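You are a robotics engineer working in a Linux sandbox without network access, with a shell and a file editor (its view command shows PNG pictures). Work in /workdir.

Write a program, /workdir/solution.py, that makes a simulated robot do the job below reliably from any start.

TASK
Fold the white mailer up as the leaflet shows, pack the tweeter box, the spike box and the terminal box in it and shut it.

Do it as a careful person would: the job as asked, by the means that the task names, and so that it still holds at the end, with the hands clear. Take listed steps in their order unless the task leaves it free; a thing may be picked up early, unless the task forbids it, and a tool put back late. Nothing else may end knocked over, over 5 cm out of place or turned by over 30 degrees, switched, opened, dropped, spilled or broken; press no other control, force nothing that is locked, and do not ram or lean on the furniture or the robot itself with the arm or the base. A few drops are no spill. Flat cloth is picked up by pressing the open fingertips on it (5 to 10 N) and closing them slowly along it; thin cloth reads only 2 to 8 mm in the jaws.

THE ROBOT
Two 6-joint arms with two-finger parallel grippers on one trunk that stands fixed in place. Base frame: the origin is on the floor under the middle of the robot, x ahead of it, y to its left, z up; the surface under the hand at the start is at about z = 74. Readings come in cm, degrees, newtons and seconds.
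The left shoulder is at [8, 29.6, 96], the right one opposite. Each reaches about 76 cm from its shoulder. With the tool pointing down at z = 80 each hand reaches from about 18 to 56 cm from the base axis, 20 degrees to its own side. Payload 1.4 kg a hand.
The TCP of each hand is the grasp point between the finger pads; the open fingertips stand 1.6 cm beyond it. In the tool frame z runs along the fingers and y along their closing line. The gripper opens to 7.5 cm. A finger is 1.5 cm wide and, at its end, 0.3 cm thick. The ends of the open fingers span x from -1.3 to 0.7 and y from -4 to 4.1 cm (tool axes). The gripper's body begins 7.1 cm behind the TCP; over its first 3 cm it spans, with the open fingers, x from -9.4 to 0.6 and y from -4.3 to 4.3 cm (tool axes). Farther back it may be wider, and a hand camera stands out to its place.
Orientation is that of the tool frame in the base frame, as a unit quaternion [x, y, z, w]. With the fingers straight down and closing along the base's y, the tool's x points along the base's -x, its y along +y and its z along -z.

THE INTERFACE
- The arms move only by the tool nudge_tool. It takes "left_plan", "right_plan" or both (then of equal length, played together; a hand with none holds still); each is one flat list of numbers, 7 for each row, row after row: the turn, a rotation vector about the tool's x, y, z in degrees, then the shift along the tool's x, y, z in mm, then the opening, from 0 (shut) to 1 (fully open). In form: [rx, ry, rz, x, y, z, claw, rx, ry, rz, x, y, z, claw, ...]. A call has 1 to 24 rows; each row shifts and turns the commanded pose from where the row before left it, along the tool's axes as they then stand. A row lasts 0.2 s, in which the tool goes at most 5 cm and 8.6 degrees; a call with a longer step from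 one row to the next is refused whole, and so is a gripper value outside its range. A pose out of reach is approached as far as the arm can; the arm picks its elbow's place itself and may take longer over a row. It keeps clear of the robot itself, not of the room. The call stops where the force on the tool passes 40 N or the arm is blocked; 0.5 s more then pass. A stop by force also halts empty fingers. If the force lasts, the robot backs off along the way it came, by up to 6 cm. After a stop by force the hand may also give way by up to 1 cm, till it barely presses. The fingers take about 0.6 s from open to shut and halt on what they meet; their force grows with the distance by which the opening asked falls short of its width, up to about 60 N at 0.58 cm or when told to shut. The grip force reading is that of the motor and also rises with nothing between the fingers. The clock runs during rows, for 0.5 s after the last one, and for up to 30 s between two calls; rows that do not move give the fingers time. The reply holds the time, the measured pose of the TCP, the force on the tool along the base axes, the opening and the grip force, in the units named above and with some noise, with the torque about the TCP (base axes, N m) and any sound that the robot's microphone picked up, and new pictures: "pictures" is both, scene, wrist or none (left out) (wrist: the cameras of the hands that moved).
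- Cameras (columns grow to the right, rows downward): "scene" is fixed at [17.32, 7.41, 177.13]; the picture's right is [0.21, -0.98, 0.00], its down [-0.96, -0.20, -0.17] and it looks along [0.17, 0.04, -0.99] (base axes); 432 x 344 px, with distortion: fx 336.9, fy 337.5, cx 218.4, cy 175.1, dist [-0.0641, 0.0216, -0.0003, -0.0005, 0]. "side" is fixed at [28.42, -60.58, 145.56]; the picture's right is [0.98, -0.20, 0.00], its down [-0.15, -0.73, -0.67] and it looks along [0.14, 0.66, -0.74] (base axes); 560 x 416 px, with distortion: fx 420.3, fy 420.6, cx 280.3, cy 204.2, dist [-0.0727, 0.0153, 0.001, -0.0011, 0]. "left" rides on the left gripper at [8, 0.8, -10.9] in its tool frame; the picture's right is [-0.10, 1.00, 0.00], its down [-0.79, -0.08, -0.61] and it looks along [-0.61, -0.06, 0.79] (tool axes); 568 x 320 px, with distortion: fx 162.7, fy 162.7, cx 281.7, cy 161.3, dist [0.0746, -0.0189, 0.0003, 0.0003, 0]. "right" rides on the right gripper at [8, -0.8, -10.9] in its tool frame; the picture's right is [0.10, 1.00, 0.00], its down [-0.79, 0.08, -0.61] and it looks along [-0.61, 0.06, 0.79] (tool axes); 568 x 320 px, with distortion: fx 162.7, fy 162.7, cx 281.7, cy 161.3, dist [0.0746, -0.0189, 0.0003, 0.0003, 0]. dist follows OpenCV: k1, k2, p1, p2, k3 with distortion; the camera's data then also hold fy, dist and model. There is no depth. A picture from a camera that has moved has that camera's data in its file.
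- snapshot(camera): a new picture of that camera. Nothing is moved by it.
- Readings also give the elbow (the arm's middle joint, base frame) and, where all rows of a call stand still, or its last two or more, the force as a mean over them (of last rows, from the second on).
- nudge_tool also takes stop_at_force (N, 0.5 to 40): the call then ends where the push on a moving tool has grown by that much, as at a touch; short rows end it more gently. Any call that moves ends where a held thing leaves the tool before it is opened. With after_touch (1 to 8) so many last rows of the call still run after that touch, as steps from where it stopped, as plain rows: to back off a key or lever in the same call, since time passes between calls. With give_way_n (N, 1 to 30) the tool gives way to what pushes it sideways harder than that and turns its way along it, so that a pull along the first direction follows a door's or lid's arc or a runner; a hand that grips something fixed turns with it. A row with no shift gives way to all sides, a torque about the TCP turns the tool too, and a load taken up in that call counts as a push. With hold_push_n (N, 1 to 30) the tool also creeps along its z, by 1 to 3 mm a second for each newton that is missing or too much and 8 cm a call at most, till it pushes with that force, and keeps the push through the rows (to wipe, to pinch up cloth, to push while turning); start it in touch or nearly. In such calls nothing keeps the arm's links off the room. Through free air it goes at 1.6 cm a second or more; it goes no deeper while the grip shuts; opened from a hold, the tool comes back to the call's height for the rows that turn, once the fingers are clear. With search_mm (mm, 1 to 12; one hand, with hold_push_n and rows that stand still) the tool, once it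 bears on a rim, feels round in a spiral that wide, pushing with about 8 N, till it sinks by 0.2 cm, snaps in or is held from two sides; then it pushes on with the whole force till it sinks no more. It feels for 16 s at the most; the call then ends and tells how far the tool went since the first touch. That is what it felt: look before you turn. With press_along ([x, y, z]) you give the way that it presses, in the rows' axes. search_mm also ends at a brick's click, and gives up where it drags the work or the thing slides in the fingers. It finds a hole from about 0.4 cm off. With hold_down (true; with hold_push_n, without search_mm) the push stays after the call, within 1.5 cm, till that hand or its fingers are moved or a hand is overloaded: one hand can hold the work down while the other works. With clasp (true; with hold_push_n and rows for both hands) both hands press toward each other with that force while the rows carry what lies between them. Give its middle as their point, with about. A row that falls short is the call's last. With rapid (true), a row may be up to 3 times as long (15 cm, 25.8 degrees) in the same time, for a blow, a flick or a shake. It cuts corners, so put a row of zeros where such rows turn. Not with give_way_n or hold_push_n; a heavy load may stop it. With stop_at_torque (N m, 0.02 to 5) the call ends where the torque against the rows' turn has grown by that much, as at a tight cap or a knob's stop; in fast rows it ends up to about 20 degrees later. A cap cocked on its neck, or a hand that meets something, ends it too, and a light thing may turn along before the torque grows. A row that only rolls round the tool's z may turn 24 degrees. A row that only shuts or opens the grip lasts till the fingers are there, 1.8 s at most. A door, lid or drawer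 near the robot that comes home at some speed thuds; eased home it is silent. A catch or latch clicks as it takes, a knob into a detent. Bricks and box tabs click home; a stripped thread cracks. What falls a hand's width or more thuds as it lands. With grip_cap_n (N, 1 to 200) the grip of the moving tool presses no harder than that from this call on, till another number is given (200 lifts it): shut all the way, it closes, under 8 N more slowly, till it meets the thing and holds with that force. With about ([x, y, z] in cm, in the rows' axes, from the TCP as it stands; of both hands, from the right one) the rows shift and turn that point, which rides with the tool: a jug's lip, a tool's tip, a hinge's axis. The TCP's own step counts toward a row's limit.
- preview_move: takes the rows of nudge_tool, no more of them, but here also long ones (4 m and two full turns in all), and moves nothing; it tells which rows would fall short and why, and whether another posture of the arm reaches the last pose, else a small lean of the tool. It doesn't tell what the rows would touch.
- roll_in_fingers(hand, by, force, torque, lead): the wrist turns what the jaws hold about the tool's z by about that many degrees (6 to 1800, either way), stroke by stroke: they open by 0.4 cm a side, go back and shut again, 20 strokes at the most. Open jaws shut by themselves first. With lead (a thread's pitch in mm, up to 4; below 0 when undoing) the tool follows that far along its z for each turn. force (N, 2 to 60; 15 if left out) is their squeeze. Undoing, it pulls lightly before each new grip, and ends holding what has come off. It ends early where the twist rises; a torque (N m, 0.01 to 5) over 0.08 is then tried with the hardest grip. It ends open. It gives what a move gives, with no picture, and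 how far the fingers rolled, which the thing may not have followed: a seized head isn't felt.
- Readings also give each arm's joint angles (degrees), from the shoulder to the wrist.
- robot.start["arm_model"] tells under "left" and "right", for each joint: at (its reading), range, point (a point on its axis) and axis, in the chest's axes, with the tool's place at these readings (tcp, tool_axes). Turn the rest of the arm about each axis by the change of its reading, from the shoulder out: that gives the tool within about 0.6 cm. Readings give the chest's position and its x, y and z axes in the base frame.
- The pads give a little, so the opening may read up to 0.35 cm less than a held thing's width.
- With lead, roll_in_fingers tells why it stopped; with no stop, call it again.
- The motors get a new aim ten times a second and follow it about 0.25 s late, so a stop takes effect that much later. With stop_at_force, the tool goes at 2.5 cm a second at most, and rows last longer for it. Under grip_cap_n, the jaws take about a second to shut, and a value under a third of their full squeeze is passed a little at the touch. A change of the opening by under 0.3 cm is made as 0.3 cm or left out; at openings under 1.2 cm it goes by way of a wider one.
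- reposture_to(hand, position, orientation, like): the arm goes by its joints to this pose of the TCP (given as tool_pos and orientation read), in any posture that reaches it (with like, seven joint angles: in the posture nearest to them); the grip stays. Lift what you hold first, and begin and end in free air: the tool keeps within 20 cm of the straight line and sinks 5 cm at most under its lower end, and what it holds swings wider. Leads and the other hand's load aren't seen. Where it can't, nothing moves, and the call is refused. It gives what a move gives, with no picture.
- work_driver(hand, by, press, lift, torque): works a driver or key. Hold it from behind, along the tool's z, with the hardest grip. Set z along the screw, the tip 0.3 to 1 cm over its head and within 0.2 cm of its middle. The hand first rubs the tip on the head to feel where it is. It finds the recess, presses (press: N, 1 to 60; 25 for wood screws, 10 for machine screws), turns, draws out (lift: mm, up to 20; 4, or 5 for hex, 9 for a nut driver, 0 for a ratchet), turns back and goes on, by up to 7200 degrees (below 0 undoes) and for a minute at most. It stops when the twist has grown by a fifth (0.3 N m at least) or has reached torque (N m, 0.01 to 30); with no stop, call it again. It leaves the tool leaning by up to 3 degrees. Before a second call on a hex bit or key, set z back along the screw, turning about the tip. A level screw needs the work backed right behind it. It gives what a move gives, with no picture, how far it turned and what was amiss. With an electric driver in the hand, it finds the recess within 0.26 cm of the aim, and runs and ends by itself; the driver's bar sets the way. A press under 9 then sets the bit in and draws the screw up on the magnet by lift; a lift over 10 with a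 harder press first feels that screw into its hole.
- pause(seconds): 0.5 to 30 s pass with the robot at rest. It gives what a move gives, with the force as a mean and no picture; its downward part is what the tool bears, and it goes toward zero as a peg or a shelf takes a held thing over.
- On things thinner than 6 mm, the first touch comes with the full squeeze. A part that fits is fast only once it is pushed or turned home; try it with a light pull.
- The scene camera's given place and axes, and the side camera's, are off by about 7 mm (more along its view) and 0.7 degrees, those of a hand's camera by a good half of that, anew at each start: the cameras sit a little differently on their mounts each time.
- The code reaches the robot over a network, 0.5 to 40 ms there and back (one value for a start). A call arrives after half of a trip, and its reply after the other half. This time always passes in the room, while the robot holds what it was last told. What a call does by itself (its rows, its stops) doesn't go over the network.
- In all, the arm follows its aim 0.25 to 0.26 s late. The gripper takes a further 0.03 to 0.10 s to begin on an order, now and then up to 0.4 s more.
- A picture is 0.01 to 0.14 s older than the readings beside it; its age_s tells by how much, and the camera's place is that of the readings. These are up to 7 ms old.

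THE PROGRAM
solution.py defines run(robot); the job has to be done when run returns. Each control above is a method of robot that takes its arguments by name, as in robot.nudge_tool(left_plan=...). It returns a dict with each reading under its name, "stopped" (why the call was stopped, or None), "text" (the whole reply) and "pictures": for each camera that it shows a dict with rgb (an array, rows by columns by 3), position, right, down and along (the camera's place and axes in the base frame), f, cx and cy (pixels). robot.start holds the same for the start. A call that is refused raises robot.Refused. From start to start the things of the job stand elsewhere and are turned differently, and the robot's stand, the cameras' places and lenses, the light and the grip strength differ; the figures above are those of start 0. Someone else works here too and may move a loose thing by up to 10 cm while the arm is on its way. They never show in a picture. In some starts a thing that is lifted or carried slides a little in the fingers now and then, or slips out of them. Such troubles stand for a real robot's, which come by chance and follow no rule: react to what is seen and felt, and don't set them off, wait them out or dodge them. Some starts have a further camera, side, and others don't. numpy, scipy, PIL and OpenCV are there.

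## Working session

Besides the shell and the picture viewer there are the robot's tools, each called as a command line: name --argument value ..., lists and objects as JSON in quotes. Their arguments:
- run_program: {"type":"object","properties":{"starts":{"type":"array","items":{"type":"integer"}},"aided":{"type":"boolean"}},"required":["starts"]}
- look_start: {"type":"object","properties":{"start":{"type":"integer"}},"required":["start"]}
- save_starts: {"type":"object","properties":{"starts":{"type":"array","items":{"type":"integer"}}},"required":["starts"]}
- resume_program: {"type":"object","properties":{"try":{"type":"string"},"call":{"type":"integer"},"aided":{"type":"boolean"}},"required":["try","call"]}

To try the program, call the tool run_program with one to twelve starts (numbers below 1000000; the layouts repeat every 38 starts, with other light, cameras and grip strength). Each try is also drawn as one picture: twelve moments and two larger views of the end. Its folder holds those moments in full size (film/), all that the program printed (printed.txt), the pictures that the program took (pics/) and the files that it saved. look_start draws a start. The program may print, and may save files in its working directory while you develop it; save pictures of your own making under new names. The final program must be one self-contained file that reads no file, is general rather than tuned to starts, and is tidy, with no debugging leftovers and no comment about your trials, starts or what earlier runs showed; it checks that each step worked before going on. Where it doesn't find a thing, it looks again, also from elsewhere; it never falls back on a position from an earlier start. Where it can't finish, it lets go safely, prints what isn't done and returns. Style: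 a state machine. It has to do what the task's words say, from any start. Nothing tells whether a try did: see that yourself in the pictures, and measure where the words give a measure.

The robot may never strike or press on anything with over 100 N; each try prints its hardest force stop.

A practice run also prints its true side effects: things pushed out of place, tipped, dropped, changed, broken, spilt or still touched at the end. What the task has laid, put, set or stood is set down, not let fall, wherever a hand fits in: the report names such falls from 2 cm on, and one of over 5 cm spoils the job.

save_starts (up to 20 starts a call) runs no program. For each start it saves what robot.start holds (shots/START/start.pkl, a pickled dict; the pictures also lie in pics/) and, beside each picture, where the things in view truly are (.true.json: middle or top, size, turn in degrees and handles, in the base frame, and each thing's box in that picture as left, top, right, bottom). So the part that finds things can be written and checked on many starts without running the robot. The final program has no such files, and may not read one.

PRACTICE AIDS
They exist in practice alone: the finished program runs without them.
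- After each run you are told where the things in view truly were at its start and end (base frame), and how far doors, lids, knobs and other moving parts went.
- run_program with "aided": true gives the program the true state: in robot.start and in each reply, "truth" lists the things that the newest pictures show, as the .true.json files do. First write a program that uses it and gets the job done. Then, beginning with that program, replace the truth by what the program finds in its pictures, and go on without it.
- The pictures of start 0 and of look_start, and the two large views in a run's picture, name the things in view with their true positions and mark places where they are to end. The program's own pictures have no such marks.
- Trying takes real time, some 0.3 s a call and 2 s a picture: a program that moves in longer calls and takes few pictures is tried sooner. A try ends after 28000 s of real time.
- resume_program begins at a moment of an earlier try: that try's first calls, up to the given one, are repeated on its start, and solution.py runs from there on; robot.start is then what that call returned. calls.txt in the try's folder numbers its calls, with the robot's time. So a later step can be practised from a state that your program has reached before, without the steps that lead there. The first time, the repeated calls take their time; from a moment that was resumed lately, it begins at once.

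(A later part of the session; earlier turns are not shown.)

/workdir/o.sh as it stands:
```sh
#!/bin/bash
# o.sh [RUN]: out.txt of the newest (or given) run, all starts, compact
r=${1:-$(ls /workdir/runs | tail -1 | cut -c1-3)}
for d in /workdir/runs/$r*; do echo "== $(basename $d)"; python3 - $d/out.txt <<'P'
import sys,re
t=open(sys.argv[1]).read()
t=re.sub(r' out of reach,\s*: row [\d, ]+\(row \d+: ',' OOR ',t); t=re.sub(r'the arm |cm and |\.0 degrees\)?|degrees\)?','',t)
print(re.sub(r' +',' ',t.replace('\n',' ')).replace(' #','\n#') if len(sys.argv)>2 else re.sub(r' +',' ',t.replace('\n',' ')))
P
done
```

run_program --starts '[2,6,23,33,1,3,4,5]' --aided true

```text
start 2: the program ran to its end; ended at 998 s after 654 calls; force stops 0; side effects: none; picture: runs/091_start2/film.png
truly, at the start (base frame, cm): white mailer middle [30.2, -2.2, 74.1], turned -64.0 degrees; tweeter box middle [20.4, 24.8, 74.9], turned 29.0 degrees; white mailer inside top [30.5, -2.1, 74.3], turned -64.0 degrees; spike box middle [49.0, -33.0, 74.8], turned 45.0 degrees; terminal box middle [29.0, -31.1, 74.8], turned -102.0 degrees; white mailer right front ear middle [27.2, -17.7, 74.1], turned to -0.0 degrees (shut 90.0, open 0.0); white mailer right wall top middle [38.0, -18.5, 74.1], turned to 0.0 degrees (shut 90.0, open 0.0); white mailer left outer wall middle [24.1, 10.4, 74.1], turned to -0.0 degrees (shut 90.0, open 0.0); white mailer right inner wall middle [39.7, -22.0, 74.1], turned to 0.0 degrees (shut 90.0, open 0.0); white mailer right outer wall middle [36.2, -14.9, 74.1], turned to -0.0 degrees (shut 90.0, open 0.0); white mailer left wall top middle [22.4, 14.0, 74.1], turned to 0.0 degrees (shut 90.0, open 0.0); white mailer left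 back ear middle [33.2, 13.2, 74.1], turned to 0.0 degrees (shut 90.0, open 0.0); white mailer left front ear middle [16.2, 5.1, 74.1], turned to -0.0 degrees (shut 90.0, open 0.0); white mailer back wall middle [38.8, 1.9, 74.1], turned to -0.0 degrees (shut 90.0, open 0.0); white mailer front wall middle [21.6, -6.4, 74.1], turned to -0.0 degrees (shut 90.0, open 0.0); white mailer left inner wall middle [20.7, 17.5, 74.1], turned to 0.0 degrees (shut 90.0, open 0.0)
truly, at the end (base frame, cm): white mailer left wall top middle [40.8, 10.1, 81.5], turned to 77.5 degrees (shut 90.0, open 0.0); white mailer right wall top middle [41.4, -10.0, 81.5], turned to 76.4 degrees (shut 90.0, open 0.0); white mailer left outer wall middle [40.8, 10.4, 77.8], turned to 89.7 degrees (shut 90.0, open 0.0); white mailer right outer wall middle [41.4, -10.3, 77.8], turned to 89.8 degrees (shut 90.0, open 0.0); white mailer left inner wall middle [40.8, 9.7, 78.0], turned to 101.8 degrees (shut 90.0, open 0.0); white mailer right inner wall middle [41.3, -9.6, 78.0], turned to 102.8 degrees (shut 90.0, open 0.0); white mailer lid middle [41.1, 0.0, 81.2], turned to 91.4 degrees (shut 90.0, open 0.0); white mailer front wall middle [35.1, -0.1, 77.8], turned to 89.4 degrees (shut 90.0, open 0.0); white mailer tuck flap middle [35.4, -0.1, 77.7], turned to 88.3 degrees (shut 90.0, open 0.0); red plug middle [38.8, -65.6, 74.7], turned -90.0 degrees
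truly, parts that move: white mailer right front ear turns from 90 (shut) to 0 (open) degrees: -0 at the start, -73.3 to 159.6 on the way, 89.5 at the end; white mailer right wall top turns from 90 (shut) to 0 (open) degrees: 0 at the start, -0.7 to 80.2 on the way, 76.4 at the end; white mailer left outer wall turns from 90 (shut) to 0 (open) degrees: -0 at the start, -0 to 90.4 on the way, 89.7 at the end; white mailer right inner wall turns from 90 (shut) to 0 (open) degrees: 0 at the start, -0.1 to 130.9 on the way, 102.8 at the end; white mailer right outer wall turns from 90 (shut) to 0 (open) degrees: -0 at the start, -0 to 90.4 on the way, 89.8 at the end; white mailer left wall top turns from 90 (shut) to 0 (open) degrees: 0 at the start, -0.6 to 81.1 on the way, 77.5 at the end; white mailer left back ear turns from 90 (shut) to 0 (open) degrees: 0 at the start, -72.9 to 151.3 on the way, 89.5 at the end; white mailer left front ear turns from 90 (shut) to 0 (open) degrees: -0 at the start, -73.3 to 156.7 on the way, 89.5 at the end
DONE

start 6: the program ran to its end; ended at 1000 s after 608 calls; force stops 0; side effects: none; picture: runs/091_start6/film.png
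truly, at the start (base frame, cm): white mailer middle [47.6, 3.4, 74.1], turned -144.0 degrees; tweeter box middle [55.4, 42.3, 74.9], turned -30.0 degrees; white mailer inside top [47.8, 3.1, 74.3], turned -144.0 degrees; spike box middle [27.2, -27.5, 74.8], turned 19.0 degrees; terminal box middle [49.4, -36.3, 74.8], turned -52.0 degrees; white mailer right inner wall middle [29.8, -9.4, 74.1], turned to 0.0 degrees (shut 90.0, open 0.0); white mailer right back ear middle [42.8, -11.6, 74.1], turned to 0.0 degrees (shut 90.0, open 0.0); white mailer right wall top middle [33.0, -7.1, 74.1], turned to 0.0 degrees (shut 90.0, open 0.0); white mailer right lid wing middle [49.0, -18.9, 74.1], turned to 0.0 degrees (shut 90.0, open 0.0); white mailer right outer wall middle [36.2, -4.8, 74.1], turned to -0.0 degrees (shut 90.0, open 0.0); white mailer right front ear middle [31.8, 3.7, 74.1], turned to -0.0 degrees (shut 90.0, open 0.0); white mailer front wall middle [42.0, 11.1, 74.1], turned to 0.0 degrees (shut 90.0, open 0.0); white mailer back wall middle [53.2, -4.3, 74.1], turned to -0.0 degrees (shut 90.0, open 0.0); white mailer lid middle [58.6, -11.9, 74.1], turned to -0.0 degrees (shut 90.0, open 0.0); white mailer left front ear middle [52.3, 18.5, 74.1], turned to -0.0 degrees (shut 90.0, open 0.0); white mailer tuck flap middle [63.9, -19.3, 74.1], turned to -0.0 degrees (shut 90.0, open 0.0)
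truly, at the end (base frame, cm): white mailer left wall top middle [40.8, 10.1, 81.5], turned to 83.1 degrees (shut 90.0, open 0.0); white mailer right wall top middle [41.6, -10.0, 81.5], turned to 82.7 degrees (shut 90.0, open 0.0); white mailer left outer wall middle [40.8, 10.4, 77.8], turned to 89.7 degrees (shut 90.0, open 0.0); white mailer right outer wall middle [41.6, -10.3, 77.8], turned to 89.7 degrees (shut 90.0, open 0.0); white mailer left inner wall middle [40.8, 9.7, 77.9], turned to 96.3 degrees (shut 90.0, open 0.0); white mailer right inner wall middle [41.6, -9.6, 77.9], turned to 96.7 degrees (shut 90.0, open 0.0); white mailer right lid wing middle [41.7, -8.9, 78.5], turned to 95.4 degrees (shut 90.0, open 0.0); white mailer left lid wing middle [41.0, 8.8, 78.5], turned to 98.8 degrees (shut 90.0, open 0.0); white mailer lid middle [41.2, 0.1, 81.2], turned to 91.3 degrees (shut 90.0, open 0.0); white mailer front wall middle [35.3, -0.2, 77.8], turned to 89.3 degrees (shut 90.0, open 0.0); white mailer back wall middle [47.0, 0.3, 77.8], turned to 91.0 degrees (shut 90.0, open 0.0); red lead middle [36.4, -58.0, 74.3]; red plug middle [48.8, -55.6, 74.7], turned -90.0 degrees; red plug middle [48.8, -60.4, 74.7], turned -90.0 degrees
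truly, parts that move: white mailer right inner wall turns from 90 (shut) to 0 (open) degrees: 0 at the start, -0.3 to 131 on the way, 96.7 at the end; white mailer right back ear turns from 90 (shut) to 0 (open) degrees: 0 at the start, -71.8 to 157.7 on the way, 89.5 at the end; white mailer right wall top turns from 90 (shut) to 0 (open) degrees: 0 at the start, -0.5 to 85 on the way, 82.7 at the end; white mailer right lid wing turns from 90 (shut) to 0 (open) degrees: 0 at the start, 0 to 172 on the way, 95.4 at the end; white mailer right outer wall turns from 90 (shut) to 0 (open) degrees: -0 at the start, -0.1 to 90.4 on the way, 89.7 at the end; white mailer right front ear turns from 90 (shut) to 0 (open) degrees: -0 at the start, -73.9 to 158.5 on the way, 89.5 at the end; white mailer front wall turns from 90 (shut) to 0 (open) degrees: 0 at the start, 0 to 160.2 on the way, 89.3 at the end; white mailer back wall turns from 90 (shut) to 0 (open) degrees: -0 at the start, -0.1 to 159.4 on the way, 91 at the end
DONE

start 23: the program ran to its end; ended at 1027 s after 621 calls; force stops 1, the hardest at 42 N; side effects: none; picture: runs/091_start23/film.png
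truly, at the start (base frame, cm): white mailer middle [51.0, 17.0, 74.1], turned 42.0 degrees; tweeter box middle [42.4, 53.2, 74.9], turned 56.0 degrees; white mailer inside top [50.7, 17.3, 74.3], turned 42.0 degrees; spike box middle [50.7, -18.9, 74.8], turned 72.0 degrees; terminal box middle [63.0, -5.5, 74.8], turned -98.0 degrees; white mailer left lid wing middle [29.4, 23.0, 74.1], turned to 0.0 degrees (shut 90.0, open 0.0); white mailer lid middle [38.2, 31.1, 74.1], turned to -0.0 degrees (shut 90.0, open 0.0); white mailer left back ear middle [35.3, 15.5, 74.1], turned to 0.0 degrees (shut 90.0, open 0.0); white mailer tuck flap middle [32.2, 37.7, 74.1], turned to -0.0 degrees (shut 90.0, open 0.0); white mailer back wall middle [44.5, 24.1, 74.1], turned to -0.0 degrees (shut 90.0, open 0.0); red lead middle [46.4, -52.9, 74.3]; white mailer left outer wall middle [40.6, 7.6, 74.1], turned to -0.0 degrees (shut 90.0, open 0.0); white mailer right lid wing middle [47.1, 39.1, 74.1], turned to 0.0 degrees (shut 90.0, open 0.0); white mailer left wall top middle [37.7, 4.9, 74.1], turned to 0.0 degrees (shut 90.0, open 0.0); white mailer left inner wall middle [34.8, 2.3, 74.1], turned to 0.0 degrees (shut 90.0, open 0.0); white mailer right back ear middle [54.0, 32.5, 74.1], turned to 0.0 degrees (shut 90.0, open 0.0)
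truly, at the end (base frame, cm): white mailer right wall top middle [43.1, -10.8, 81.5], turned to 80.3 degrees (shut 90.0, open 0.0); white mailer left wall top middle [44.4, 9.2, 81.5], turned to 79.2 degrees (shut 90.0, open 0.0); white mailer right outer wall middle [43.1, -11.1, 77.8], turned to 89.7 degrees (shut 90.0, open 0.0); white mailer right inner wall middle [43.1, -10.4, 78.0], turned to 99.1 degrees (shut 90.0, open 0.0); white mailer right lid wing middle [43.3, -9.7, 78.5], turned to 95.5 degrees (shut 90.0, open 0.0); white mailer left outer wall middle [44.4, 9.5, 77.8], turned to 89.7 degrees (shut 90.0, open 0.0); white mailer left inner wall middle [44.4, 8.8, 78.0], turned to 100.1 degrees (shut 90.0, open 0.0); white mailer lid middle [43.8, -0.8, 81.2], turned to 91.3 degrees (shut 90.0, open 0.0); red lead middle [46.4, -52.9, 74.3]; white mailer front wall middle [37.8, -0.4, 77.8], turned to 89.3 degrees (shut 90.0, open 0.0); white mailer tuck flap middle [38.1, -0.4, 77.7], turned to 88.4 degrees (shut 90.0, open 0.0); white mailer back wall middle [49.6, -1.2, 77.8], turned to 91.0 degrees (shut 90.0, open 0.0); red plug middle [58.9, -50.5, 74.7], turned -90.0 degrees; red plug middle [58.9, -55.3, 74.7], turned -90.0 degrees
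truly, parts that move: white mailer left lid wing turns from 90 (shut) to 0 (open) degrees: 0 at the start, 0 to 172 on the way, 95.1 at the end; white mailer lid turns from 90 (shut) to 0 (open) degrees: -0 at the start, -42.6 to 91.3 on the way, 91.3 at the end; white mailer left back ear turns from 90 (shut) to 0 (open) degrees: 0 at the start, -71.4 to 154 on the way, 89.5 at the end; white mailer tuck flap turns from 90 (shut) to 0 (open) degrees: -0 at the start, -5.4 to 114.4 on the way, 88.4 at the end; white mailer back wall turns from 90 (shut) to 0 (open) degrees: -0 at the start, -0 to 159.3 on the way, 91 at the end; white mailer left outer wall turns from 90 (shut) to 0 (open) degrees: -0 at the start, -10.6 to 90.4 on the way, 89.7 at the end; white mailer right lid wing turns from 90 (shut) to 0 (open) degrees: 0 at the start, 0 to 172 on the way, 95.5 at the end; white mailer left wall top turns from 90 (shut) to 0 (open) degrees: 0 at the start, -3 to 81 on the way, 79.2 at the end
DONE

start 33: the program ran to its end; ended at 722 s after 446 calls; force stops 1, the hardest at 40 N; side effects: none; picture: runs/091_start33/film.png
truly, at the start (base frame, cm): white mailer middle [40.4, 7.0, 74.1], turned -111.0 degrees; tweeter box middle [27.8, 41.0, 74.9], turned -69.0 degrees; white mailer inside top [40.7, 6.9, 74.3], turned -111.0 degrees; spike box middle [35.9, -23.0, 74.8], turned -70.0 degrees; terminal box middle [44.6, -21.6, 74.8], turned -100.0 degrees; white mailer right wall top middle [33.9, -9.8, 74.1], turned to 0.0 degrees (shut 90.0, open 0.0); white mailer right inner wall middle [32.5, -13.5, 74.1], turned to 0.0 degrees (shut 90.0, open 0.0); white mailer right outer wall middle [35.4, -6.1, 74.1], turned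 to -0.0 degrees (shut 90.0, open 0.0); white mailer right front ear middle [27.1, -1.4, 74.1], turned to -0.0 degrees (shut 90.0, open 0.0); white mailer right back ear middle [44.6, -8.2, 74.1], turned to 0.0 degrees (shut 90.0, open 0.0); white mailer front wall middle [31.5, 10.4, 74.1], turned to -0.0 degrees (shut 90.0, open 0.0); white mailer left front ear middle [36.1, 22.2, 74.1], turned to -0.0 degrees (shut 90.0, open 0.0); white mailer back wall middle [49.3, 3.6, 74.1], turned to -0.0 degrees (shut 90.0, open 0.0); white mailer right lid wing middle [53.8, -10.9, 74.1], turned to 0.0 degrees (shut 90.0, open 0.0); white mailer left outer wall middle [45.4, 20.1, 74.1], turned to -0.0 degrees (shut 90.0, open 0.0); white mailer left wall top middle [46.8, 23.8, 74.1], turned to 0.0 degrees (shut 90.0, open 0.0)
truly, at the end (base frame, cm): white mailer middle [40.2, -0.2, 74.1], turned -89.0 degrees; tweeter box middle [27.8, 41.0, 74.9], turned -69.0 degrees; white mailer inside top [40.6, -0.2, 74.3], turned -89.0 degrees; spike box middle [60.3, -32.8, 74.8], turned -3.0 degrees; terminal box middle [32.4, -35.1, 74.8], turned 168.0 degrees; white mailer right lid wing middle [48.3, -12.0, 86.8], turned to 0.0 degrees (shut 90.0, open 0.0); white mailer left inner wall middle [39.9, 21.7, 74.2], turned to -0.0 degrees (shut 90.0, open 0.0); white mailer left lid wing middle [48.0, 11.9, 86.9], turned to 0.0 degrees (shut 90.0, open 0.0); white mailer right wall top middle [40.4, -10.2, 81.5], turned to 80.1 degrees (shut 90.0, open 0.0); white mailer left wall top middle [40.0, 17.8, 74.2], turned to -0.0 degrees (shut 90.0, open 0.0); white mailer right front ear middle [37.0, -10.2, 77.8], turned to 89.5 degrees (shut 90.0, open 0.0); white mailer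 right outer wall middle [40.4, -10.5, 77.8], turned to 89.7 degrees (shut 90.0, open 0.0); white mailer right inner wall middle [40.4, -9.8, 78.0], turned to 99.3 degrees (shut 90.0, open 0.0); white mailer left front ear middle [36.7, 9.9, 77.8], turned to 86.7 degrees (shut 90.0, open 0.0); white mailer left outer wall middle [40.0, 13.8, 74.2], turned to 0.0 degrees (shut 90.0, open 0.0); white mailer right back ear middle [43.7, -10.1, 77.7], turned to 89.5 degrees (shut 90.0, open 0.0)
truly, parts that move: white mailer right wall top turns from 90 (shut) to 0 (open) degrees: 0 at the start, -0.3 to 80.4 on the way, 80.1 at the end; white mailer right inner wall turns from 90 (shut) to 0 (open) degrees: 0 at the start, 0 to 130.8 on the way, 99.3 at the end; white mailer right outer wall turns from 90 (shut) to 0 (open) degrees: -0 at the start, -0.1 to 90.4 on the way, 89.7 at the end; white mailer right front ear turns from 90 (shut) to 0 (open) degrees: -0 at the start, -63.7 to 155.2 on the way, 89.5 at the end; white mailer right back ear turns from 90 (shut) to 0 (open) degrees: 0 at the start, -73.1 to 155.5 on the way, 89.5 at the end; white mailer front wall turns from 90 (shut) to 0 (open) degrees: -0 at the start, -0 to 157.5 on the way, 88.1 at the end; white mailer left front ear turns from 90 (shut) to 0 (open) degrees: -0 at the start, -63.7 to 154 on the way, 86.7 at the end; white mailer back wall turns from 90 (shut) to 0 (open) degrees: -0 at the start, -0 to 159.9 on the way, 89.2 at the end
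GIVE UP roll side failed again and again

start 1: the program ran to its end; ended at 177 s after 135 calls; force stops 1, the hardest at 40 N; side effects: none; picture: runs/091_start1/film.png
truly, at the start (base frame, cm): white mailer middle [36.3, -1.8, 74.1], turned -86.0 degrees; tweeter box middle [46.8, 42.8, 74.9], turned 3.0 degrees; white mailer inside top [36.7, -1.8, 74.3], turned -86.0 degrees; spike box middle [57.8, -23.3, 74.8], turned -118.0 degrees; terminal box middle [32.7, -35.9, 74.8], turned 98.0 degrees; white mailer left outer wall middle [35.3, 12.2, 74.1], turned to -0.0 degrees (shut 90.0, open 0.0); white mailer left wall top middle [35.0, 16.1, 74.1], turned to 0.0 degrees (shut 90.0, open 0.0); white mailer left front ear middle [26.0, 10.1, 74.1], turned to -0.0 degrees (shut 90.0, open 0.0); white mailer left inner wall middle [34.7, 20.1, 74.1], turned to 0.0 degrees (shut 90.0, open 0.0); white mailer left back ear middle [44.8, 11.5, 74.1], turned to 0.0 degrees (shut 90.0, open 0.0); white mailer front wall middle [26.8, -2.5, 74.1], turned to -0.0 degrees (shut 90.0, open 0.0); white mailer back wall middle [45.8, -1.1, 74.1], turned to -0.0 degrees (shut 90.0, open 0.0); white mailer left lid wing middle [54.3, 11.5, 74.1], turned to 0.0 degrees (shut 90.0, open 0.0); white mailer lid middle [55.2, -0.4, 74.1], turned to -0.0 degrees (shut 90.0, open 0.0); white mailer right front ear middle [27.8, -15.1, 74.1], turned to -0.0 degrees (shut 90.0, open 0.0); red lead middle [41.4, -63.0, 74.3]
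truly, at the end (base frame, cm): white mailer middle [42.1, -1.6, 74.2], turned 5.0 degrees; tweeter box middle [46.8, 42.8, 74.9], turned 3.0 degrees; white mailer inside top [42.1, -1.2, 74.3], turned 5.0 degrees; spike box middle [55.3, -34.5, 74.8], turned 175.0 degrees; terminal box middle [32.7, -35.9, 74.8], turned 98.0 degrees; white mailer tuck flap middle [39.5, 26.2, 74.2], turned to 0.1 degrees (shut 90.0, open 0.0); white mailer lid middle [40.4, 17.2, 74.2], turned to 0.0 degrees (shut 90.0, open 0.0); white mailer left lid wing middle [28.5, 16.1, 74.2], turned to 0.0 degrees (shut 90.0, open 0.0); white mailer left front ear middle [30.4, -12.2, 74.2], turned to 0.0 degrees (shut 90.0, open 0.0); white mailer right lid wing middle [52.2, 18.3, 74.2], turned to 0.1 degrees (shut 90.0, open 0.0); white mailer front wall middle [43.0, -11.1, 74.2], turned to 0.0 degrees (shut 90.0, open 0.0); white mailer back wall middle [41.2, 7.9, 74.2], turned to -0.0 degrees (shut 90.0, open 0.0); white mailer left back ear middle [28.7, 6.6, 74.2], turned to 0.0 degrees (shut 90.0, open 0.0); white mailer right back ear middle [53.8, 8.9, 74.2], turned to 0.0 degrees (shut 90.0, open 0.0); white mailer left outer wall middle [28.2, -2.9, 74.2], turned to 0.0 degrees (shut 90.0, open 0.0); white mailer right front ear middle [55.6, -9.8, 74.2], turned to 0.3 degrees (shut 90.0, open 0.0)
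truly, parts that move: white mailer left outer wall turns from 90 (shut) to 0 (open) degrees: -0 at the start, -0 to -0 on the way, 0 at the end; white mailer left wall top turns from 90 (shut) to 0 (open) degrees: 0 at the start, 0 to 0 on the way, 0 at the end; white mailer left front ear turns from 90 (shut) to 0 (open) degrees: -0 at the start, -0 to -0 on the way, 0 at the end; white mailer left inner wall turns from 90 (shut) to 0 (open) degrees: 0 at the start, 0 to 0 on the way, 0 at the end; white mailer left back ear turns from 90 (shut) to 0 (open) degrees: 0 at the start, 0 to 0 on the way, 0 at the end; white mailer front wall turns from 90 (shut) to 0 (open) degrees: -0 at the start, -0 to 0.1 on the way, 0 at the end; white mailer back wall turns from 90 (shut) to 0 (open) degrees: -0 at the start, -0.1 to -0 on the way, -0 at the end; white mailer left lid wing turns from 90 (shut) to 0 (open) degrees: 0 at the start, 0 to 0.1 on the way, 0 at the end
GIVE UP turn blank failed again and again

start 3: the program ran to its end; ended at 1051 s after 699 calls; force stops 0; side effects: none; picture: runs/091_start3/film.png
truly, at the start (base frame, cm): white mailer middle [39.0, 14.9, 74.1], turned -106.0 degrees; tweeter box middle [27.6, 41.9, 74.9], turned 126.0 degrees; white mailer inside top [39.3, 14.8, 74.3], turned -106.0 degrees; spike box middle [36.6, -21.0, 74.8], turned 128.0 degrees; terminal box middle [54.6, -13.6, 74.8], turned 136.0 degrees; white mailer right inner wall middle [32.7, -6.1, 74.1], turned to 0.0 degrees (shut 90.0, open 0.0); white mailer front wall middle [29.8, 17.6, 74.1], turned to -0.0 degrees (shut 90.0, open 0.0); white mailer right wall top middle [33.9, -2.4, 74.1], turned to 0.0 degrees (shut 90.0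, open 0.0); white mailer left front ear middle [33.5, 29.7, 74.1], turned to -0.0 degrees (shut 90.0, open 0.0); white mailer right outer wall middle [35.0, 1.4, 74.1], turned to -0.0 degrees (shut 90.0, open 0.0); white mailer left outer wall middle [42.9, 28.3, 74.1], turned to -0.0 degrees (shut 90.0, open 0.0); white mailer left wall top middle [44.1, 32.1, 74.1], turned to 0.0 degrees (shut 90.0, open 0.0); white mailer right back ear middle [44.4, 0.1, 74.1], turned to 0.0 degrees (shut 90.0, open 0.0); white mailer right front ear middle [26.3, 5.4, 74.1], turned to -0.0 degrees (shut 90.0, open 0.0); white mailer left inner wall middle [45.2, 35.9, 74.1], turned to 0.0 degrees (shut 90.0, open 0.0); white mailer back wall middle [48.1, 12.2, 74.1], turned to -0.0 degrees (shut 90.0, open 0.0)
truly, at the end (base frame, cm): white mailer left wall top middle [41.0, 9.5, 81.5], turned to 78.7 degrees (shut 90.0, open 0.0); white mailer right wall top middle [41.1, -10.6, 81.5], turned to 80.2 degrees (shut 90.0, open 0.0); white mailer left outer wall middle [41.0, 9.8, 77.8], turned to 89.7 degrees (shut 90.0, open 0.0); white mailer right outer wall middle [41.1, -10.9, 77.8], turned to 89.7 degrees (shut 90.0, open 0.0); white mailer left inner wall middle [41.0, 9.1, 78.0], turned to 100.7 degrees (shut 90.0, open 0.0); white mailer right inner wall middle [41.0, -10.2, 78.0], turned to 99.1 degrees (shut 90.0, open 0.0); white mailer left lid wing middle [41.1, 8.3, 78.5], turned to 96.4 degrees (shut 90.0, open 0.0); white mailer right lid wing middle [41.2, -9.5, 78.5], turned to 95.2 degrees (shut 90.0, open 0.0); red lead middle [36.4, -48.0, 74.3]; red plug middle [48.9, -45.5, 74.7], turned -90.0 degrees; red plug middle [48.9, -50.3, 74.7], turned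 -90.0 degrees; white mailer lid middle [41.0, -0.6, 81.2], turned to 91.3 degrees (shut 90.0, open 0.0); white mailer front wall middle [35.1, -0.6, 77.8], turned to 89.3 degrees (shut 90.0, open 0.0); white mailer back wall middle [46.8, -0.5, 77.8], turned to 91.0 degrees (shut 90.0, open 0.0); test amplifier middle [63.5, -50.5, 77.7], turned -90.0 degrees
truly, parts that move: white mailer right inner wall turns from 90 (shut) to 0 (open) degrees: 0 at the start, 0 to 132.7 on the way, 99.1 at the end; white mailer front wall turns from 90 (shut) to 0 (open) degrees: -0 at the start, -0 to 160.3 on the way, 89.3 at the end; white mailer right wall top turns from 90 (shut) to 0 (open) degrees: 0 at the start, -0.4 to 82.3 on the way, 80.2 at the end; white mailer left front ear turns from 90 (shut) to 0 (open) degrees: -0 at the start, -74.4 to 156.3 on the way, 89.5 at the end; white mailer right outer wall turns from 90 (shut) to 0 (open) degrees: -0 at the start, -0.1 to 90.4 on the way, 89.7 at the end; white mailer left outer wall turns from 90 (shut) to 0 (open) degrees: -0 at the start, -0.1 to 90.4 on the way, 89.7 at the end; white mailer left wall top turns from 90 (shut) to 0 (open) degrees: 0 at the start, -0.4 to 81.4 on the way, 78.7 at the end; white mailer right back ear turns from 90 (shut) to 0 (open) degrees: 0 at the start, -70.1 to 156.3 on the way, 89.5 at the end
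DONE

start 4: the program ran to its end; ended at 912 s after 573 calls; force stops 1, the hardest at 40 N; side effects: none; picture: runs/091_start4/film.png
truly, at the start (base frame, cm): white mailer middle [30.3, 17.3, 74.1], turned -65.0 degrees; tweeter box middle [23.2, 47.1, 74.9], turned 83.0 degrees; white mailer inside top [30.7, 17.5, 74.3], turned -65.0 degrees; spike box middle [35.1, -18.5, 74.8], turned -5.0 degrees; terminal box middle [23.1, -18.0, 74.8], turned 125.0 degrees; white mailer left outer wall middle [24.5, 30.0, 74.1], turned to -0.0 degrees (shut 90.0, open 0.0); white mailer left back ear middle [33.6, 32.7, 74.1], turned to 0.0 degrees (shut 90.0, open 0.0); white mailer back wall middle [39.0, 21.3, 74.1], turned to -0.0 degrees (shut 90.0, open 0.0); white mailer right front ear middle [27.1, 1.9, 74.1], turned to -0.0 degrees (shut 90.0, open 0.0); white mailer left wall top middle [22.8, 33.7, 74.1], turned to 0.0 degrees (shut 90.0, open 0.0); white mailer right outer wall middle [36.2, 4.6, 74.1], turned to -0.0 degrees (shut 90.0, open 0.0); white mailer left front ear middle [16.5, 24.9, 74.1], turned to -0.0 degrees (shut 90.0, open 0.0); white mailer front wall middle [21.7, 13.3, 74.1], turned to -0.0 degrees (shut 90.0, open 0.0); white mailer right wall top middle [37.8, 1.0, 74.1], turned to 0.0 degrees (shut 90.0, open 0.0); white mailer left inner wall middle [21.2, 37.2, 74.1], turned to 0.0 degrees (shut 90.0, open 0.0); white mailer right inner wall middle [39.5, -2.6, 74.1], turned to 0.0 degrees (shut 90.0, open 0.0)
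truly, at the end (base frame, cm): tweeter box middle [41.6, -0.2, 75.2], turned 1.0 degrees; terminal box middle [41.6, -6.6, 75.1], turned -179.0 degrees; white mailer right wall top middle [41.3, -10.5, 81.5], turned to 81.4 degrees (shut 90.0, open 0.0); white mailer left wall top middle [40.9, 9.5, 81.5], turned to 78.5 degrees (shut 90.0, open 0.0); white mailer right lid wing middle [41.1, -9.3, 79.6], turned to 97.0 degrees (shut 90.0, open 0.0); white mailer right outer wall middle [41.3, -10.8, 77.8], turned to 89.7 degrees (shut 90.0, open 0.0); red plug middle [38.8, -45.6, 74.7], turned -90.0 degrees; white mailer left outer wall middle [40.9, 9.9, 77.8], turned to 89.7 degrees (shut 90.0, open 0.0); white mailer left lid wing middle [40.7, 8.3, 79.6], turned to 98.9 degrees (shut 90.0, open 0.0); white mailer right inner wall middle [41.3, -10.1, 78.0], turned to 98.0 degrees (shut 90.0, open 0.0); white mailer left inner wall middle [40.9, 9.2, 78.0], turned to 100.8 degrees (shut 90.0, open 0.0); red plug middle [38.8, -50.4, 74.7], turned -90.0 degrees; red lead middle [26.4, -48.0, 74.3]; white mailer lid middle [41.3, -0.5, 82.3], turned to 81.8 degrees (shut 90.0, open 0.0); test amplifier middle [53.5, -50.5, 77.7], turned -90.0 degrees; white mailer tuck flap middle [35.5, -0.6, 79.8], turned to 96.6 degrees (shut 90.0, open 0.0)
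truly, parts that move: white mailer left outer wall turns from 90 (shut) to 0 (open) degrees: -0 at the start, -0.1 to 90.4 on the way, 89.7 at the end; white mailer left back ear turns from 90 (shut) to 0 (open) degrees: 0 at the start, -73.9 to 156.8 on the way, 89.5 at the end; white mailer back wall turns from 90 (shut) to 0 (open) degrees: -0 at the start, -0.1 to 160.1 on the way, 90.1 at the end; white mailer right front ear turns from 90 (shut) to 0 (open) degrees: -0 at the start, -74.1 to 156.4 on the way, 89.5 at the end; white mailer left wall top turns from 90 (shut) to 0 (open) degrees: 0 at the start, -0.6 to 82 on the way, 78.5 at the end; white mailer right outer wall turns from 90 (shut) to 0 (open) degrees: -0 at the start, -0.1 to 90.4 on the way, 89.7 at the end; white mailer left front ear turns from 90 (shut) to 0 (open) degrees: -0 at the start, -74.1 to 154.6 on the way, 89.5 at the end; white mailer front wall turns from 90 (shut) to 0 (open) degrees: -0 at the start, -0 to 160.2 on the way, 89.4 at the end
DONE

start 5: the program ran to its end; ended at 1030 s after 646 calls; force stops 0; side effects: none; picture: runs/091_start5/film.png
truly, at the start (base frame, cm): white mailer middle [39.4, 8.3, 74.1], turned -120.0 degrees; tweeter box middle [52.7, 38.5, 74.9], turned 130.0 degrees; white mailer inside top [39.8, 8.1, 74.3], turned -120.0 degrees; spike box middle [28.3, -18.0, 74.8], turned -36.0 degrees; terminal box middle [48.0, -29.3, 74.8], turned -24.0 degrees; white mailer right wall top middle [30.3, -7.2, 74.1], turned to 0.0 degrees (shut 90.0, open 0.0); white mailer right inner wall middle [28.3, -10.6, 74.1], turned to 0.0 degrees (shut 90.0, open 0.0); white mailer right outer wall middle [32.3, -3.8, 74.1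], turned to -0.0 degrees (shut 90.0, open 0.0); white mailer right back ear middle [41.2, -7.4, 74.1], turned to 0.0 degrees (shut 90.0, open 0.0); white mailer right front ear middle [24.9, 2.2, 74.1], turned to -0.0 degrees (shut 90.0, open 0.0); white mailer front wall middle [31.2, 13.1, 74.1], turned to -0.0 degrees (shut 90.0, open 0.0); white mailer right lid wing middle [49.7, -11.6, 74.1], turned to 0.0 degrees (shut 90.0, open 0.0); white mailer left front ear middle [37.7, 24.0, 74.1], turned to -0.0 degrees (shut 90.0, open 0.0); white mailer back wall middle [47.7, 3.5, 74.1], turned to -0.0 degrees (shut 90.0, open 0.0); white mailer left outer wall middle [46.5, 20.4, 74.1], turned to -0.0 degrees (shut 90.0, open 0.0); white mailer lid middle [55.8, -1.3, 74.1], turned to -0.0 degrees (shut 90.0, open 0.0)
truly, at the end (base frame, cm): white mailer middle [40.1, 0.1, 74.1], turned -89.0 degrees; white mailer right wall top middle [40.3, -9.9, 81.5], turned to 85.7 degrees (shut 90.0, open 0.0); white mailer left wall top middle [40.0, 10.2, 81.5], turned to 78.6 degrees (shut 90.0, open 0.0); white mailer right outer wall middle [40.3, -10.2, 77.8], turned to 89.6 degrees (shut 90.0, open 0.0); white mailer left outer wall middle [40.0, 10.5, 77.8], turned to 89.7 degrees (shut 90.0, open 0.0); white mailer right inner wall middle [40.3, -9.5, 77.9], turned to 93.7 degrees (shut 90.0, open 0.0); white mailer left inner wall middle [40.0, 9.8, 78.0], turned to 100.7 degrees (shut 90.0, open 0.0); white mailer right lid wing middle [40.5, -8.8, 78.5], turned to 95.0 degrees (shut 90.0, open 0.0); white mailer left lid wing middle [40.1, 9.1, 78.5], turned to 95.3 degrees (shut 90.0, open 0.0); red lead middle [36.4, -53.0, 74.3]; red plug middle [48.9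, -50.5, 74.7], turned -90.0 degrees; white mailer lid middle [40.2, 0.1, 81.2], turned to 91.4 degrees (shut 90.0, open 0.0); white mailer front wall middle [34.2, 0.0, 77.8], turned to 89.4 degrees (shut 90.0, open 0.0); white mailer back wall middle [46.0, 0.3, 77.8], turned to 90.9 degrees (shut 90.0, open 0.0); red plug middle [48.9, -55.3, 74.7], turned -90.0 degrees; test amplifier middle [63.5, -55.5, 77.7], turned -90.0 degrees
truly, parts that move: white mailer right wall top turns from 90 (shut) to 0 (open) degrees: 0 at the start, -0.6 to 87.6 on the way, 85.7 at the end; white mailer right inner wall turns from 90 (shut) to 0 (open) degrees: 0 at the start, -0.3 to 131.6 on the way, 93.7 at the end; white mailer right outer wall turns from 90 (shut) to 0 (open) degrees: -0 at the start, -0.1 to 90.4 on the way, 89.6 at the end; white mailer right back ear turns from 90 (shut) to 0 (open) degrees: 0 at the start, -72.2 to 156.9 on the way, 89.5 at the end; white mailer right front ear turns from 90 (shut) to 0 (open) degrees: -0 at the start, -74 to 157.8 on the way, 89.5 at the end; white mailer front wall turns from 90 (shut) to 0 (open) degrees: -0 at the start, -0 to 160.3 on the way, 89.4 at the end; white mailer right lid wing turns from 90 (shut) to 0 (open) degrees: 0 at the start, 0 to 172 on the way, 95 at the end; white mailer left front ear turns from 90 (shut) to 0 (open) degrees: -0 at the start, -74.5 to 153.3 on the way, 89.5 at the end
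DONE
```

```bash
cd /workdir; ./o.sh
```

```text
== 091_start1
#0 survey table 26.5 -49.5 58.5 (40.0 -3.0 0) (35.8 -1.6 -86) ['scene', 'side'] #73 park spike right (55.0 -34.0 -5) #97 turn_blank >>103 row 5 (right): was blocked (hand on something outside) >>104 row 5 (right): 40 N turn blank: stopped in row 5 (right hand): the force on the tool passed its limit at 40 N (the readings are from after the stop) moved to (41.8 -1.3 6) #117 turn_blank turn blank: the hands cannot reach round the blank #126 turn_blank turn blank: the hands cannot reach round the blank GIVE UP turn blank failed again and again t=169 real 493 
== 091_start2
#0 survey table 14.5 -54.5 53.5 (36.0 -3.0 0) (29.3 -2.2 -64) ['scene', 'side'] #73 park spike right (43.0 -45.0 -22) #102 park tweeter left (32.0 44.0 -62) >>108 left OOR would meet the robot's body; short by 1.1 0 >>109 left OOR would meet the robot's body; short by 2.5 0 >>110 left OOR would meet the robot's body; short by 3.0 1 >>111 left OOR would meet the robot's body; short by 2.9 1 park: the tweeter box is not in the fingers >>114 left OOR would meet the robot's body; short by 0.4 1 #128 park tweeter right (55.0 -34.0 85) tw now (55.7 -35.0 -70) #154 turn_blank moved to (36.9 -2.9 1) #169 raise_front #187 raise_front front=15 #205 raise_back lid=10 #223 stand_back back=87 lid=-19 LbE=-36 RbE=-36 #246 stand_front front=90 LfE=-36 RfE=-36 #266 slide back=83 LbE=-31 RbE=-30 #282 turn_ears right front=85 back=89 RfE=89 RbE=89 #323 park terminal right (30.0 -45.0 -32) park: the terminal box has moved #338 turn_ears left front=91 LfE=89 LbE=87 #364 roll_side right Rinner=10 ERR Rinner 10/0 >>380 row 11 (right): the held thing left the tool >>386 click, click Router=89 Rinner=93 #400 roll_side left Linner=11 >>416 row 11 (left): the held thing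 left the tool >>422 click, click Louter=90 Linner=88 #436 pack spike sp in (-5.9 0.2 89) z1.1 #462 pack terminal >>469 right OOR would meet the robot's body; short by 0.6 0 >>470 right OOR would meet the robot's body; short by 1.2 0 >>471 right OOR would meet the robot's body; short by 2.7 1 >>472 right OOR would meet the robot's body; short by 2.6 1 pack: the terminal box is not in the fingers #484 pack terminal >>491 right OOR would meet the robot's body; short by 0.3 0 >>492 right OOR would meet the robot's body; short by 1.2 0 >>493 right OOR would meet the robot's body; short by 2.2 1 >>494 right OOR would meet the robot's body; short by 2.2 1 pack: the terminal box is not in the fingers #518 park terminal right (33.0 -38.0 -17) #541 pack terminal te in (5.4 0.5 -88) z1.1 #567 pack tweeter tw in (-0.2 0.4 -90) z1.2 #591 bend_tuck tuck=56 #605 turn_wing left lid=-15 Lwing=99 #621 turn_wing right Rwing=99 #636 shut lid=88 tuck=88 DONE t=998 real 1656 
== 091_start23
#0 survey table 31.5 -39.5 68.5 (42.0 -3.0 0) (50.1 17.1 42) ['scene', 'side'] #73 park spike right (59.0 -33.0 -3) #103 park terminal right (51.0 -2.0 32) #151 park terminal left (57.0 44.0 15) #174 turn_blank moved to (42.3 -4.0 2) #189 raise_front front=18 #208 raise_back lid=10 #226 stand_back back=87 lid=-19 LbE=-36 RbE=-36 #249 stand_front front=92 back=84 LfE=-36 RfE=-36 #269 slide moved (-0.1 0.7 1) #285 turn_ears right RfE=5 RbE=-30 moved (-0.5 1.3 7) #311 slide moved (-0.2 0.6 1) #326 turn_ears right back=87 LbE=-30 RfE=92 RbE=92 #352 turn_ears left LfE=89 LbE=88 sp MISSEEN (56.4 -34.6 -93) true (58.5 -33.1 -4) sp now (56.4 -34.6 -93) #378 roll_side right Rinner=12 ERR Rinner 12/0 >>399 row 4 (right): the held thing left the tool >>401 click, click Router=89 Rinner=95 sp now (58.4 -32.5 1) #415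 roll_side left Linner=12 Rinner=90 >>431 row 11 (left): the held thing left the tool Louter=51 Linner=57 sp MISSEEN (56.9 -34.6 -95) true (58.5 -33.1 -4) sp now (56.9 -34.6 -95) #454 roll_side left >>461 row 11 (left): 42 N >>467 click, click Louter=88 Linner=88 moved (0.7 0.9 -5) sp now (58.6 -32.9 -4) #481 pack spike sp in (-5.9 0.5 89) z1.1 #507 pack terminal te in (5.6 0.4 -90) z1.1 #532 pack tweeter tw in (-0.0 0.7 -180) z1.2 #558 bend_tuck tuck=53 #573 turn_wing left lid=-12 Lwing=95 #588 turn_wing right Rwing=97 #603 shut >>607 row 3 (right): the held thing left the tool back=91 lid=87 tuck=86 DONE t=1027 real 1766 
== 091_start3
#0 survey table 21.5 -33.5 74.5 (40.0 -3.0 0) (37.8 15.4 -106) ['scene', 'side'] #77 park spike right (61.0 -29.0 1) >>87 row 7 (right): the held thing left the tool park: stopped in row 7 (right hand): the held thing left the tool sp now (53.4 -23.3 -13) #111 park spike right (61.0 -28.0 2) #149 park terminal left (58.0 40.0 11) park: the terminal box has moved >>155 left OOR is stretched; short by 0.9 0 >>156 left OOR is stretched; short by 2.4 0 #185 park terminal left (41.0 49.0 28) #209 turn_blank moved to (38.1 1.1 -16) #225 turn_blank moved to (40.4 -2.9 0) #239 raise_front #257 raise_front front=18 #276 raise_back lid=10 #294 stand_back back=87 lid=-19 LbE=-36 RbE=-36 #317 stand_front front=91 LfE=-36 RfE=-36 #337 slide back=81 LbE=-32 RfE=-40 RbE=-31 #353 turn_ears right back=87 RfE=91 RbE=89 #379 turn_ears left LfE=89 LbE=87 #405 roll_side right Rinner=12 ERR Rinner 12/0 >>428 click, click Router=88 Rinner=93 #440 roll_side left Linner=12 >>456 row 11 (left): the held thing left the tool >>462 click, click Louter=89 Linner=88 #476 pack spike sp in (-6.1 0.6 -91) z1.1 #503 pack terminal >>514 row 7 (left): the held thing left the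 tool pack: stopped in row 7 (left hand): the held thing left the tool te now (39.8 25.8 2) #525 pack terminal te in (6.0 0.5 -89) z1.1 #551 pack tweeter >>563 thud >>563 row 5 (left): the held thing left the tool pack: stopped in row 5 (left hand): the held thing left the tool tw now (39.3 15.8 -89) #587 park tweeter left (45.0 25.0 -7) #609 pack tweeter tw in (-0.0 -0.0 -179) z1.2 #635 bend_tuck lid=-15 tuck=55 #649 turn_wing left lid=-11 Lwing=95 #664 turn_wing right Rwing=97 #679 shut >>685 row 3 (right): the held thing left the tool lid=91 tuck=86 DONE t=1051 real 1692 
== 091_start33
#0 survey table 21.5 -39.5 67.5 (40.0 -3.0 0) (39.6 6.7 -112) ['scene', 'side'] #77 park spike right (59.0 -33.0 -3) #114 park terminal right (31.0 -35.0 -11) #138 turn_blank >>140 row 17 (left): was blocked (hand on something outside) >>141 row 3 (left): was blocked (hand on something outside) turn blank: stopped in row 3 (left hand): was blocked (hand on something outside) #154 turn_blank >>156 row 17 (left): was blocked (hand on something outside) >>157 row 3 (left): was blocked (hand on something outside) turn blank: stopped in row 3 (left hand): was blocked (hand on something outside) #181 turn_blank >>185 row 24 (right): 40 N moved to (41.4 -4.1 0) #199 raise_front #217 raise_front front=17 #235 raise_back lid=10 #254 stand_back >>264 the right forearm leant on something, up to 4 N back=86 lid=-17 LbE=-36 RbE=-36 #277 stand_front front=89 LfE=-36 RfE=-36 #297 slide back=81 LbE=-30 RbE=-30 moved (0.3 -0.6 0) #312 turn_ears right back=89 LfE=-32 LbE=-26 RfE=90 RbE=92 #339 turn_ears left LfE=87 LbE=87 #365 roll_side right Rinner=12 ERR Rinner 12/0 >>382 row 11 (right): the held thing left the tool >>388 click, click Router=88 Rinner=0 ERR Rinner 0/90 #402 roll_side right ERR Rinner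 0/90 ERR Rinner 0/90 #424 roll_side right ERR Rinner 0/90 ERR Rinner 0/90 GIVE UP roll side failed again and again t=719 real 1321 
== 091_start4
#0 survey table 14.5 -34.5 73.5 (36.0 -3.0 0) (29.7 17.5 -65) ['scene', 'side'] #76 park spike right (60.0 -30.0 -0) #116 park terminal left (41.0 49.0 28) >>122 left OOR would meet the robot's body; short by 1.4 0 >>123 left OOR would meet the robot's body; short by 3.4 0 >>124 left OOR would meet the robot's body; short by 4.5 1 >>125 left OOR would meet the robot's body; short by 3.4 1 >>126 left OOR would meet the robot's body; short by 3.1 1 park: the terminal box is not in the fingers #147 park terminal left (41.0 49.0 28) >>153 left OOR would meet the robot's body; short by 0.5 0 >>154 left OOR would meet the robot's body; short by 1.4 0 >>155 left OOR would meet the robot's body; short by 4.1 1 #175 turn_blank >>178 row 11 (right): 40 N moved to (34.0 2.0 -11) #193 turn_blank moved to (36.5 -2.4 1) #208 raise_front front=16 #226 raise_back lid=10 #245 stand_back back=87 lid=-20 LbE=-36 RbE=-36 #268 stand_front front=91 LfE=-36 RfE=-36 #288 slide back=82 RbE=-31 #304 turn_ears right back=88 LbE=-29 RfE=90 RbE=90 #330 turn_ears left LfE=89 LbE=88 #356 roll_side right Rinner=10 ERR Rinner 10/0 >>378 click, click Router=87 Rinner=89 #390 roll_side left Linner=11 ERR Linner 11/-0 >>406 row 11 (left): the held thing left the tool >>412 click, click Louter=88 Linner=89 #426 pack spike sp in (-5.6 0.1 90) z1.1 #453 pack terminal te in (6.3 0.5 -90) z1.1 #480 pack tweeter tw in (-0.2 0.6 90) z1.2 #505 bend_tuck tuck=54 #519 turn_wing left >>525 row 15 (left): the held thing left the tool lid=-14 Lwing=98 #537 turn_wing right Rwing=97 #553 shut >>559 row 3 (right): the held thing left the tool back=92 lid=87 tuck=87 moved (-0.2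 0.8 -0) ERR tuck 87/97 DONE t=912 real 1611 
== 091_start5
#0 survey table 22.5 -39.5 67.5 (40.0 -3.0 0) (39.3 8.2 -121) ['scene', 'side'] #71 park spike right (59.0 -34.0 -4) #108 park terminal right (31.0 -35.0 -11) #132 turn_blank moved to (38.2 -0.3 -24) #148 turn_blank moved to (40.6 -4.0 -2) #163 raise_front #181 raise_front front=17 #199 raise_back lid=10 #217 stand_back back=86 lid=-19 LbE=-36 RbE=-36 #240 stand_front front=91 LfE=-36 RfE=-36 #260 slide back=82 LbE=-31 RbE=-30 #276 turn_ears right LbE=-36 RfE=5 moved (-0.4 1.2 7) #302 slide #318 turn_ears right back=88 LbE=-28 RfE=91 RbE=91 #344 turn_ears left LfE=87 LbE=88 #370 roll_side right Rinner=12 ERR Rinner 12/0 >>386 row 11 (right): the held thing left the tool >>391 row 2 (right): the held thing left the tool >>393 row 2 (right): the held thing left the tool >>395 click, click Router=88 Rinner=93 #409 roll_side left Linner=11 >>430 click, click >>430 row 2 (left): the held thing left the tool Louter=90 Linner=89 #445 pack spike >>457 row 4 (right): the held thing left the tool pack: stopped in row 4 (right hand): the held thing left the tool sp now (53.2 -29.4 -3) #481 park terminal right (34.0 -33.0 -6) #505 pack spike sp in (-6.0 -0.0 91) z1.1 #533 pack terminal te in (5.7 0.6 92) z1.1 #558 pack tweeter tw in (-0.0 0.3 -89) z1.2 #583 bend_tuck tuck=55 #597 turn_wing left lid=-13 Lwing=97 #613 turn_wing right Rwing=98 #628 shut back=92 lid=86 tuck=90 DONE t=1030 real 1764 
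== 091_start6
#0 survey table 21.5 -44.5 63.5 (40.0 -3.0 0) (46.5 3.4 -144) ['scene', 'side'] #72 park spike right (31.0 -39.0 -20) #108 park terminal right (55.0 -36.0 -7) park: the terminal box is not in the fingers te now (41.9 -36.3 -70) #141 park terminal right (55.0 -35.0 -6) #166 turn_blank moved to (37.1 1.6 -16) #183 turn_blank moved to (40.8 -3.5 1) #198 raise_front front=17 #217 raise_back lid=9 #235 stand_back back=87 lid=-19 LbE=-36 RbE=-36 #258 stand_front front=92 LfE=-36 RfE=-36 #278 slide back=82 RfE=-40 RbE=-30 #293 turn_ears right RfE=5 RbE=-26 moved (-0.7 1.4 7) #319 slide RbE=-30 #334 turn_ears right back=89 LbE=-29 RfE=91 RbE=89 #360 turn_ears left LfE=90 LbE=89 #387 roll_side right Rinner=11 ERR Rinner 11/-0 >>405 row 11 (right): the held thing left the tool >>413 click, click Router=88 Rinner=93 #427 roll_side left Linner=11 ERR Linner 11/0 >>443 row 11 (left): the held thing left the tool >>450 click, click Louter=89 Linner=88 #464 pack spike sp in (-6.0 0.2 90) z1.1 #491 pack terminal te in (5.8 0.1 91) z1.1 #517 pack tweeter tw in (0.1 0.3 90) z1.2 #541 bend_tuck tuck=56 #555 turn_wing left >>561 row 14 (left): the held thing left the tool Lwing=99 moved (0.5 0.1 2) #573 turn_wing right lid=-13 Rwing=96 #588 shut >>593 row 2 (right): the held thing left the tool >>595 row 4 (right): the held thing left the tool lid=87 tuck=88 DONE t=1000 real 1757 
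```

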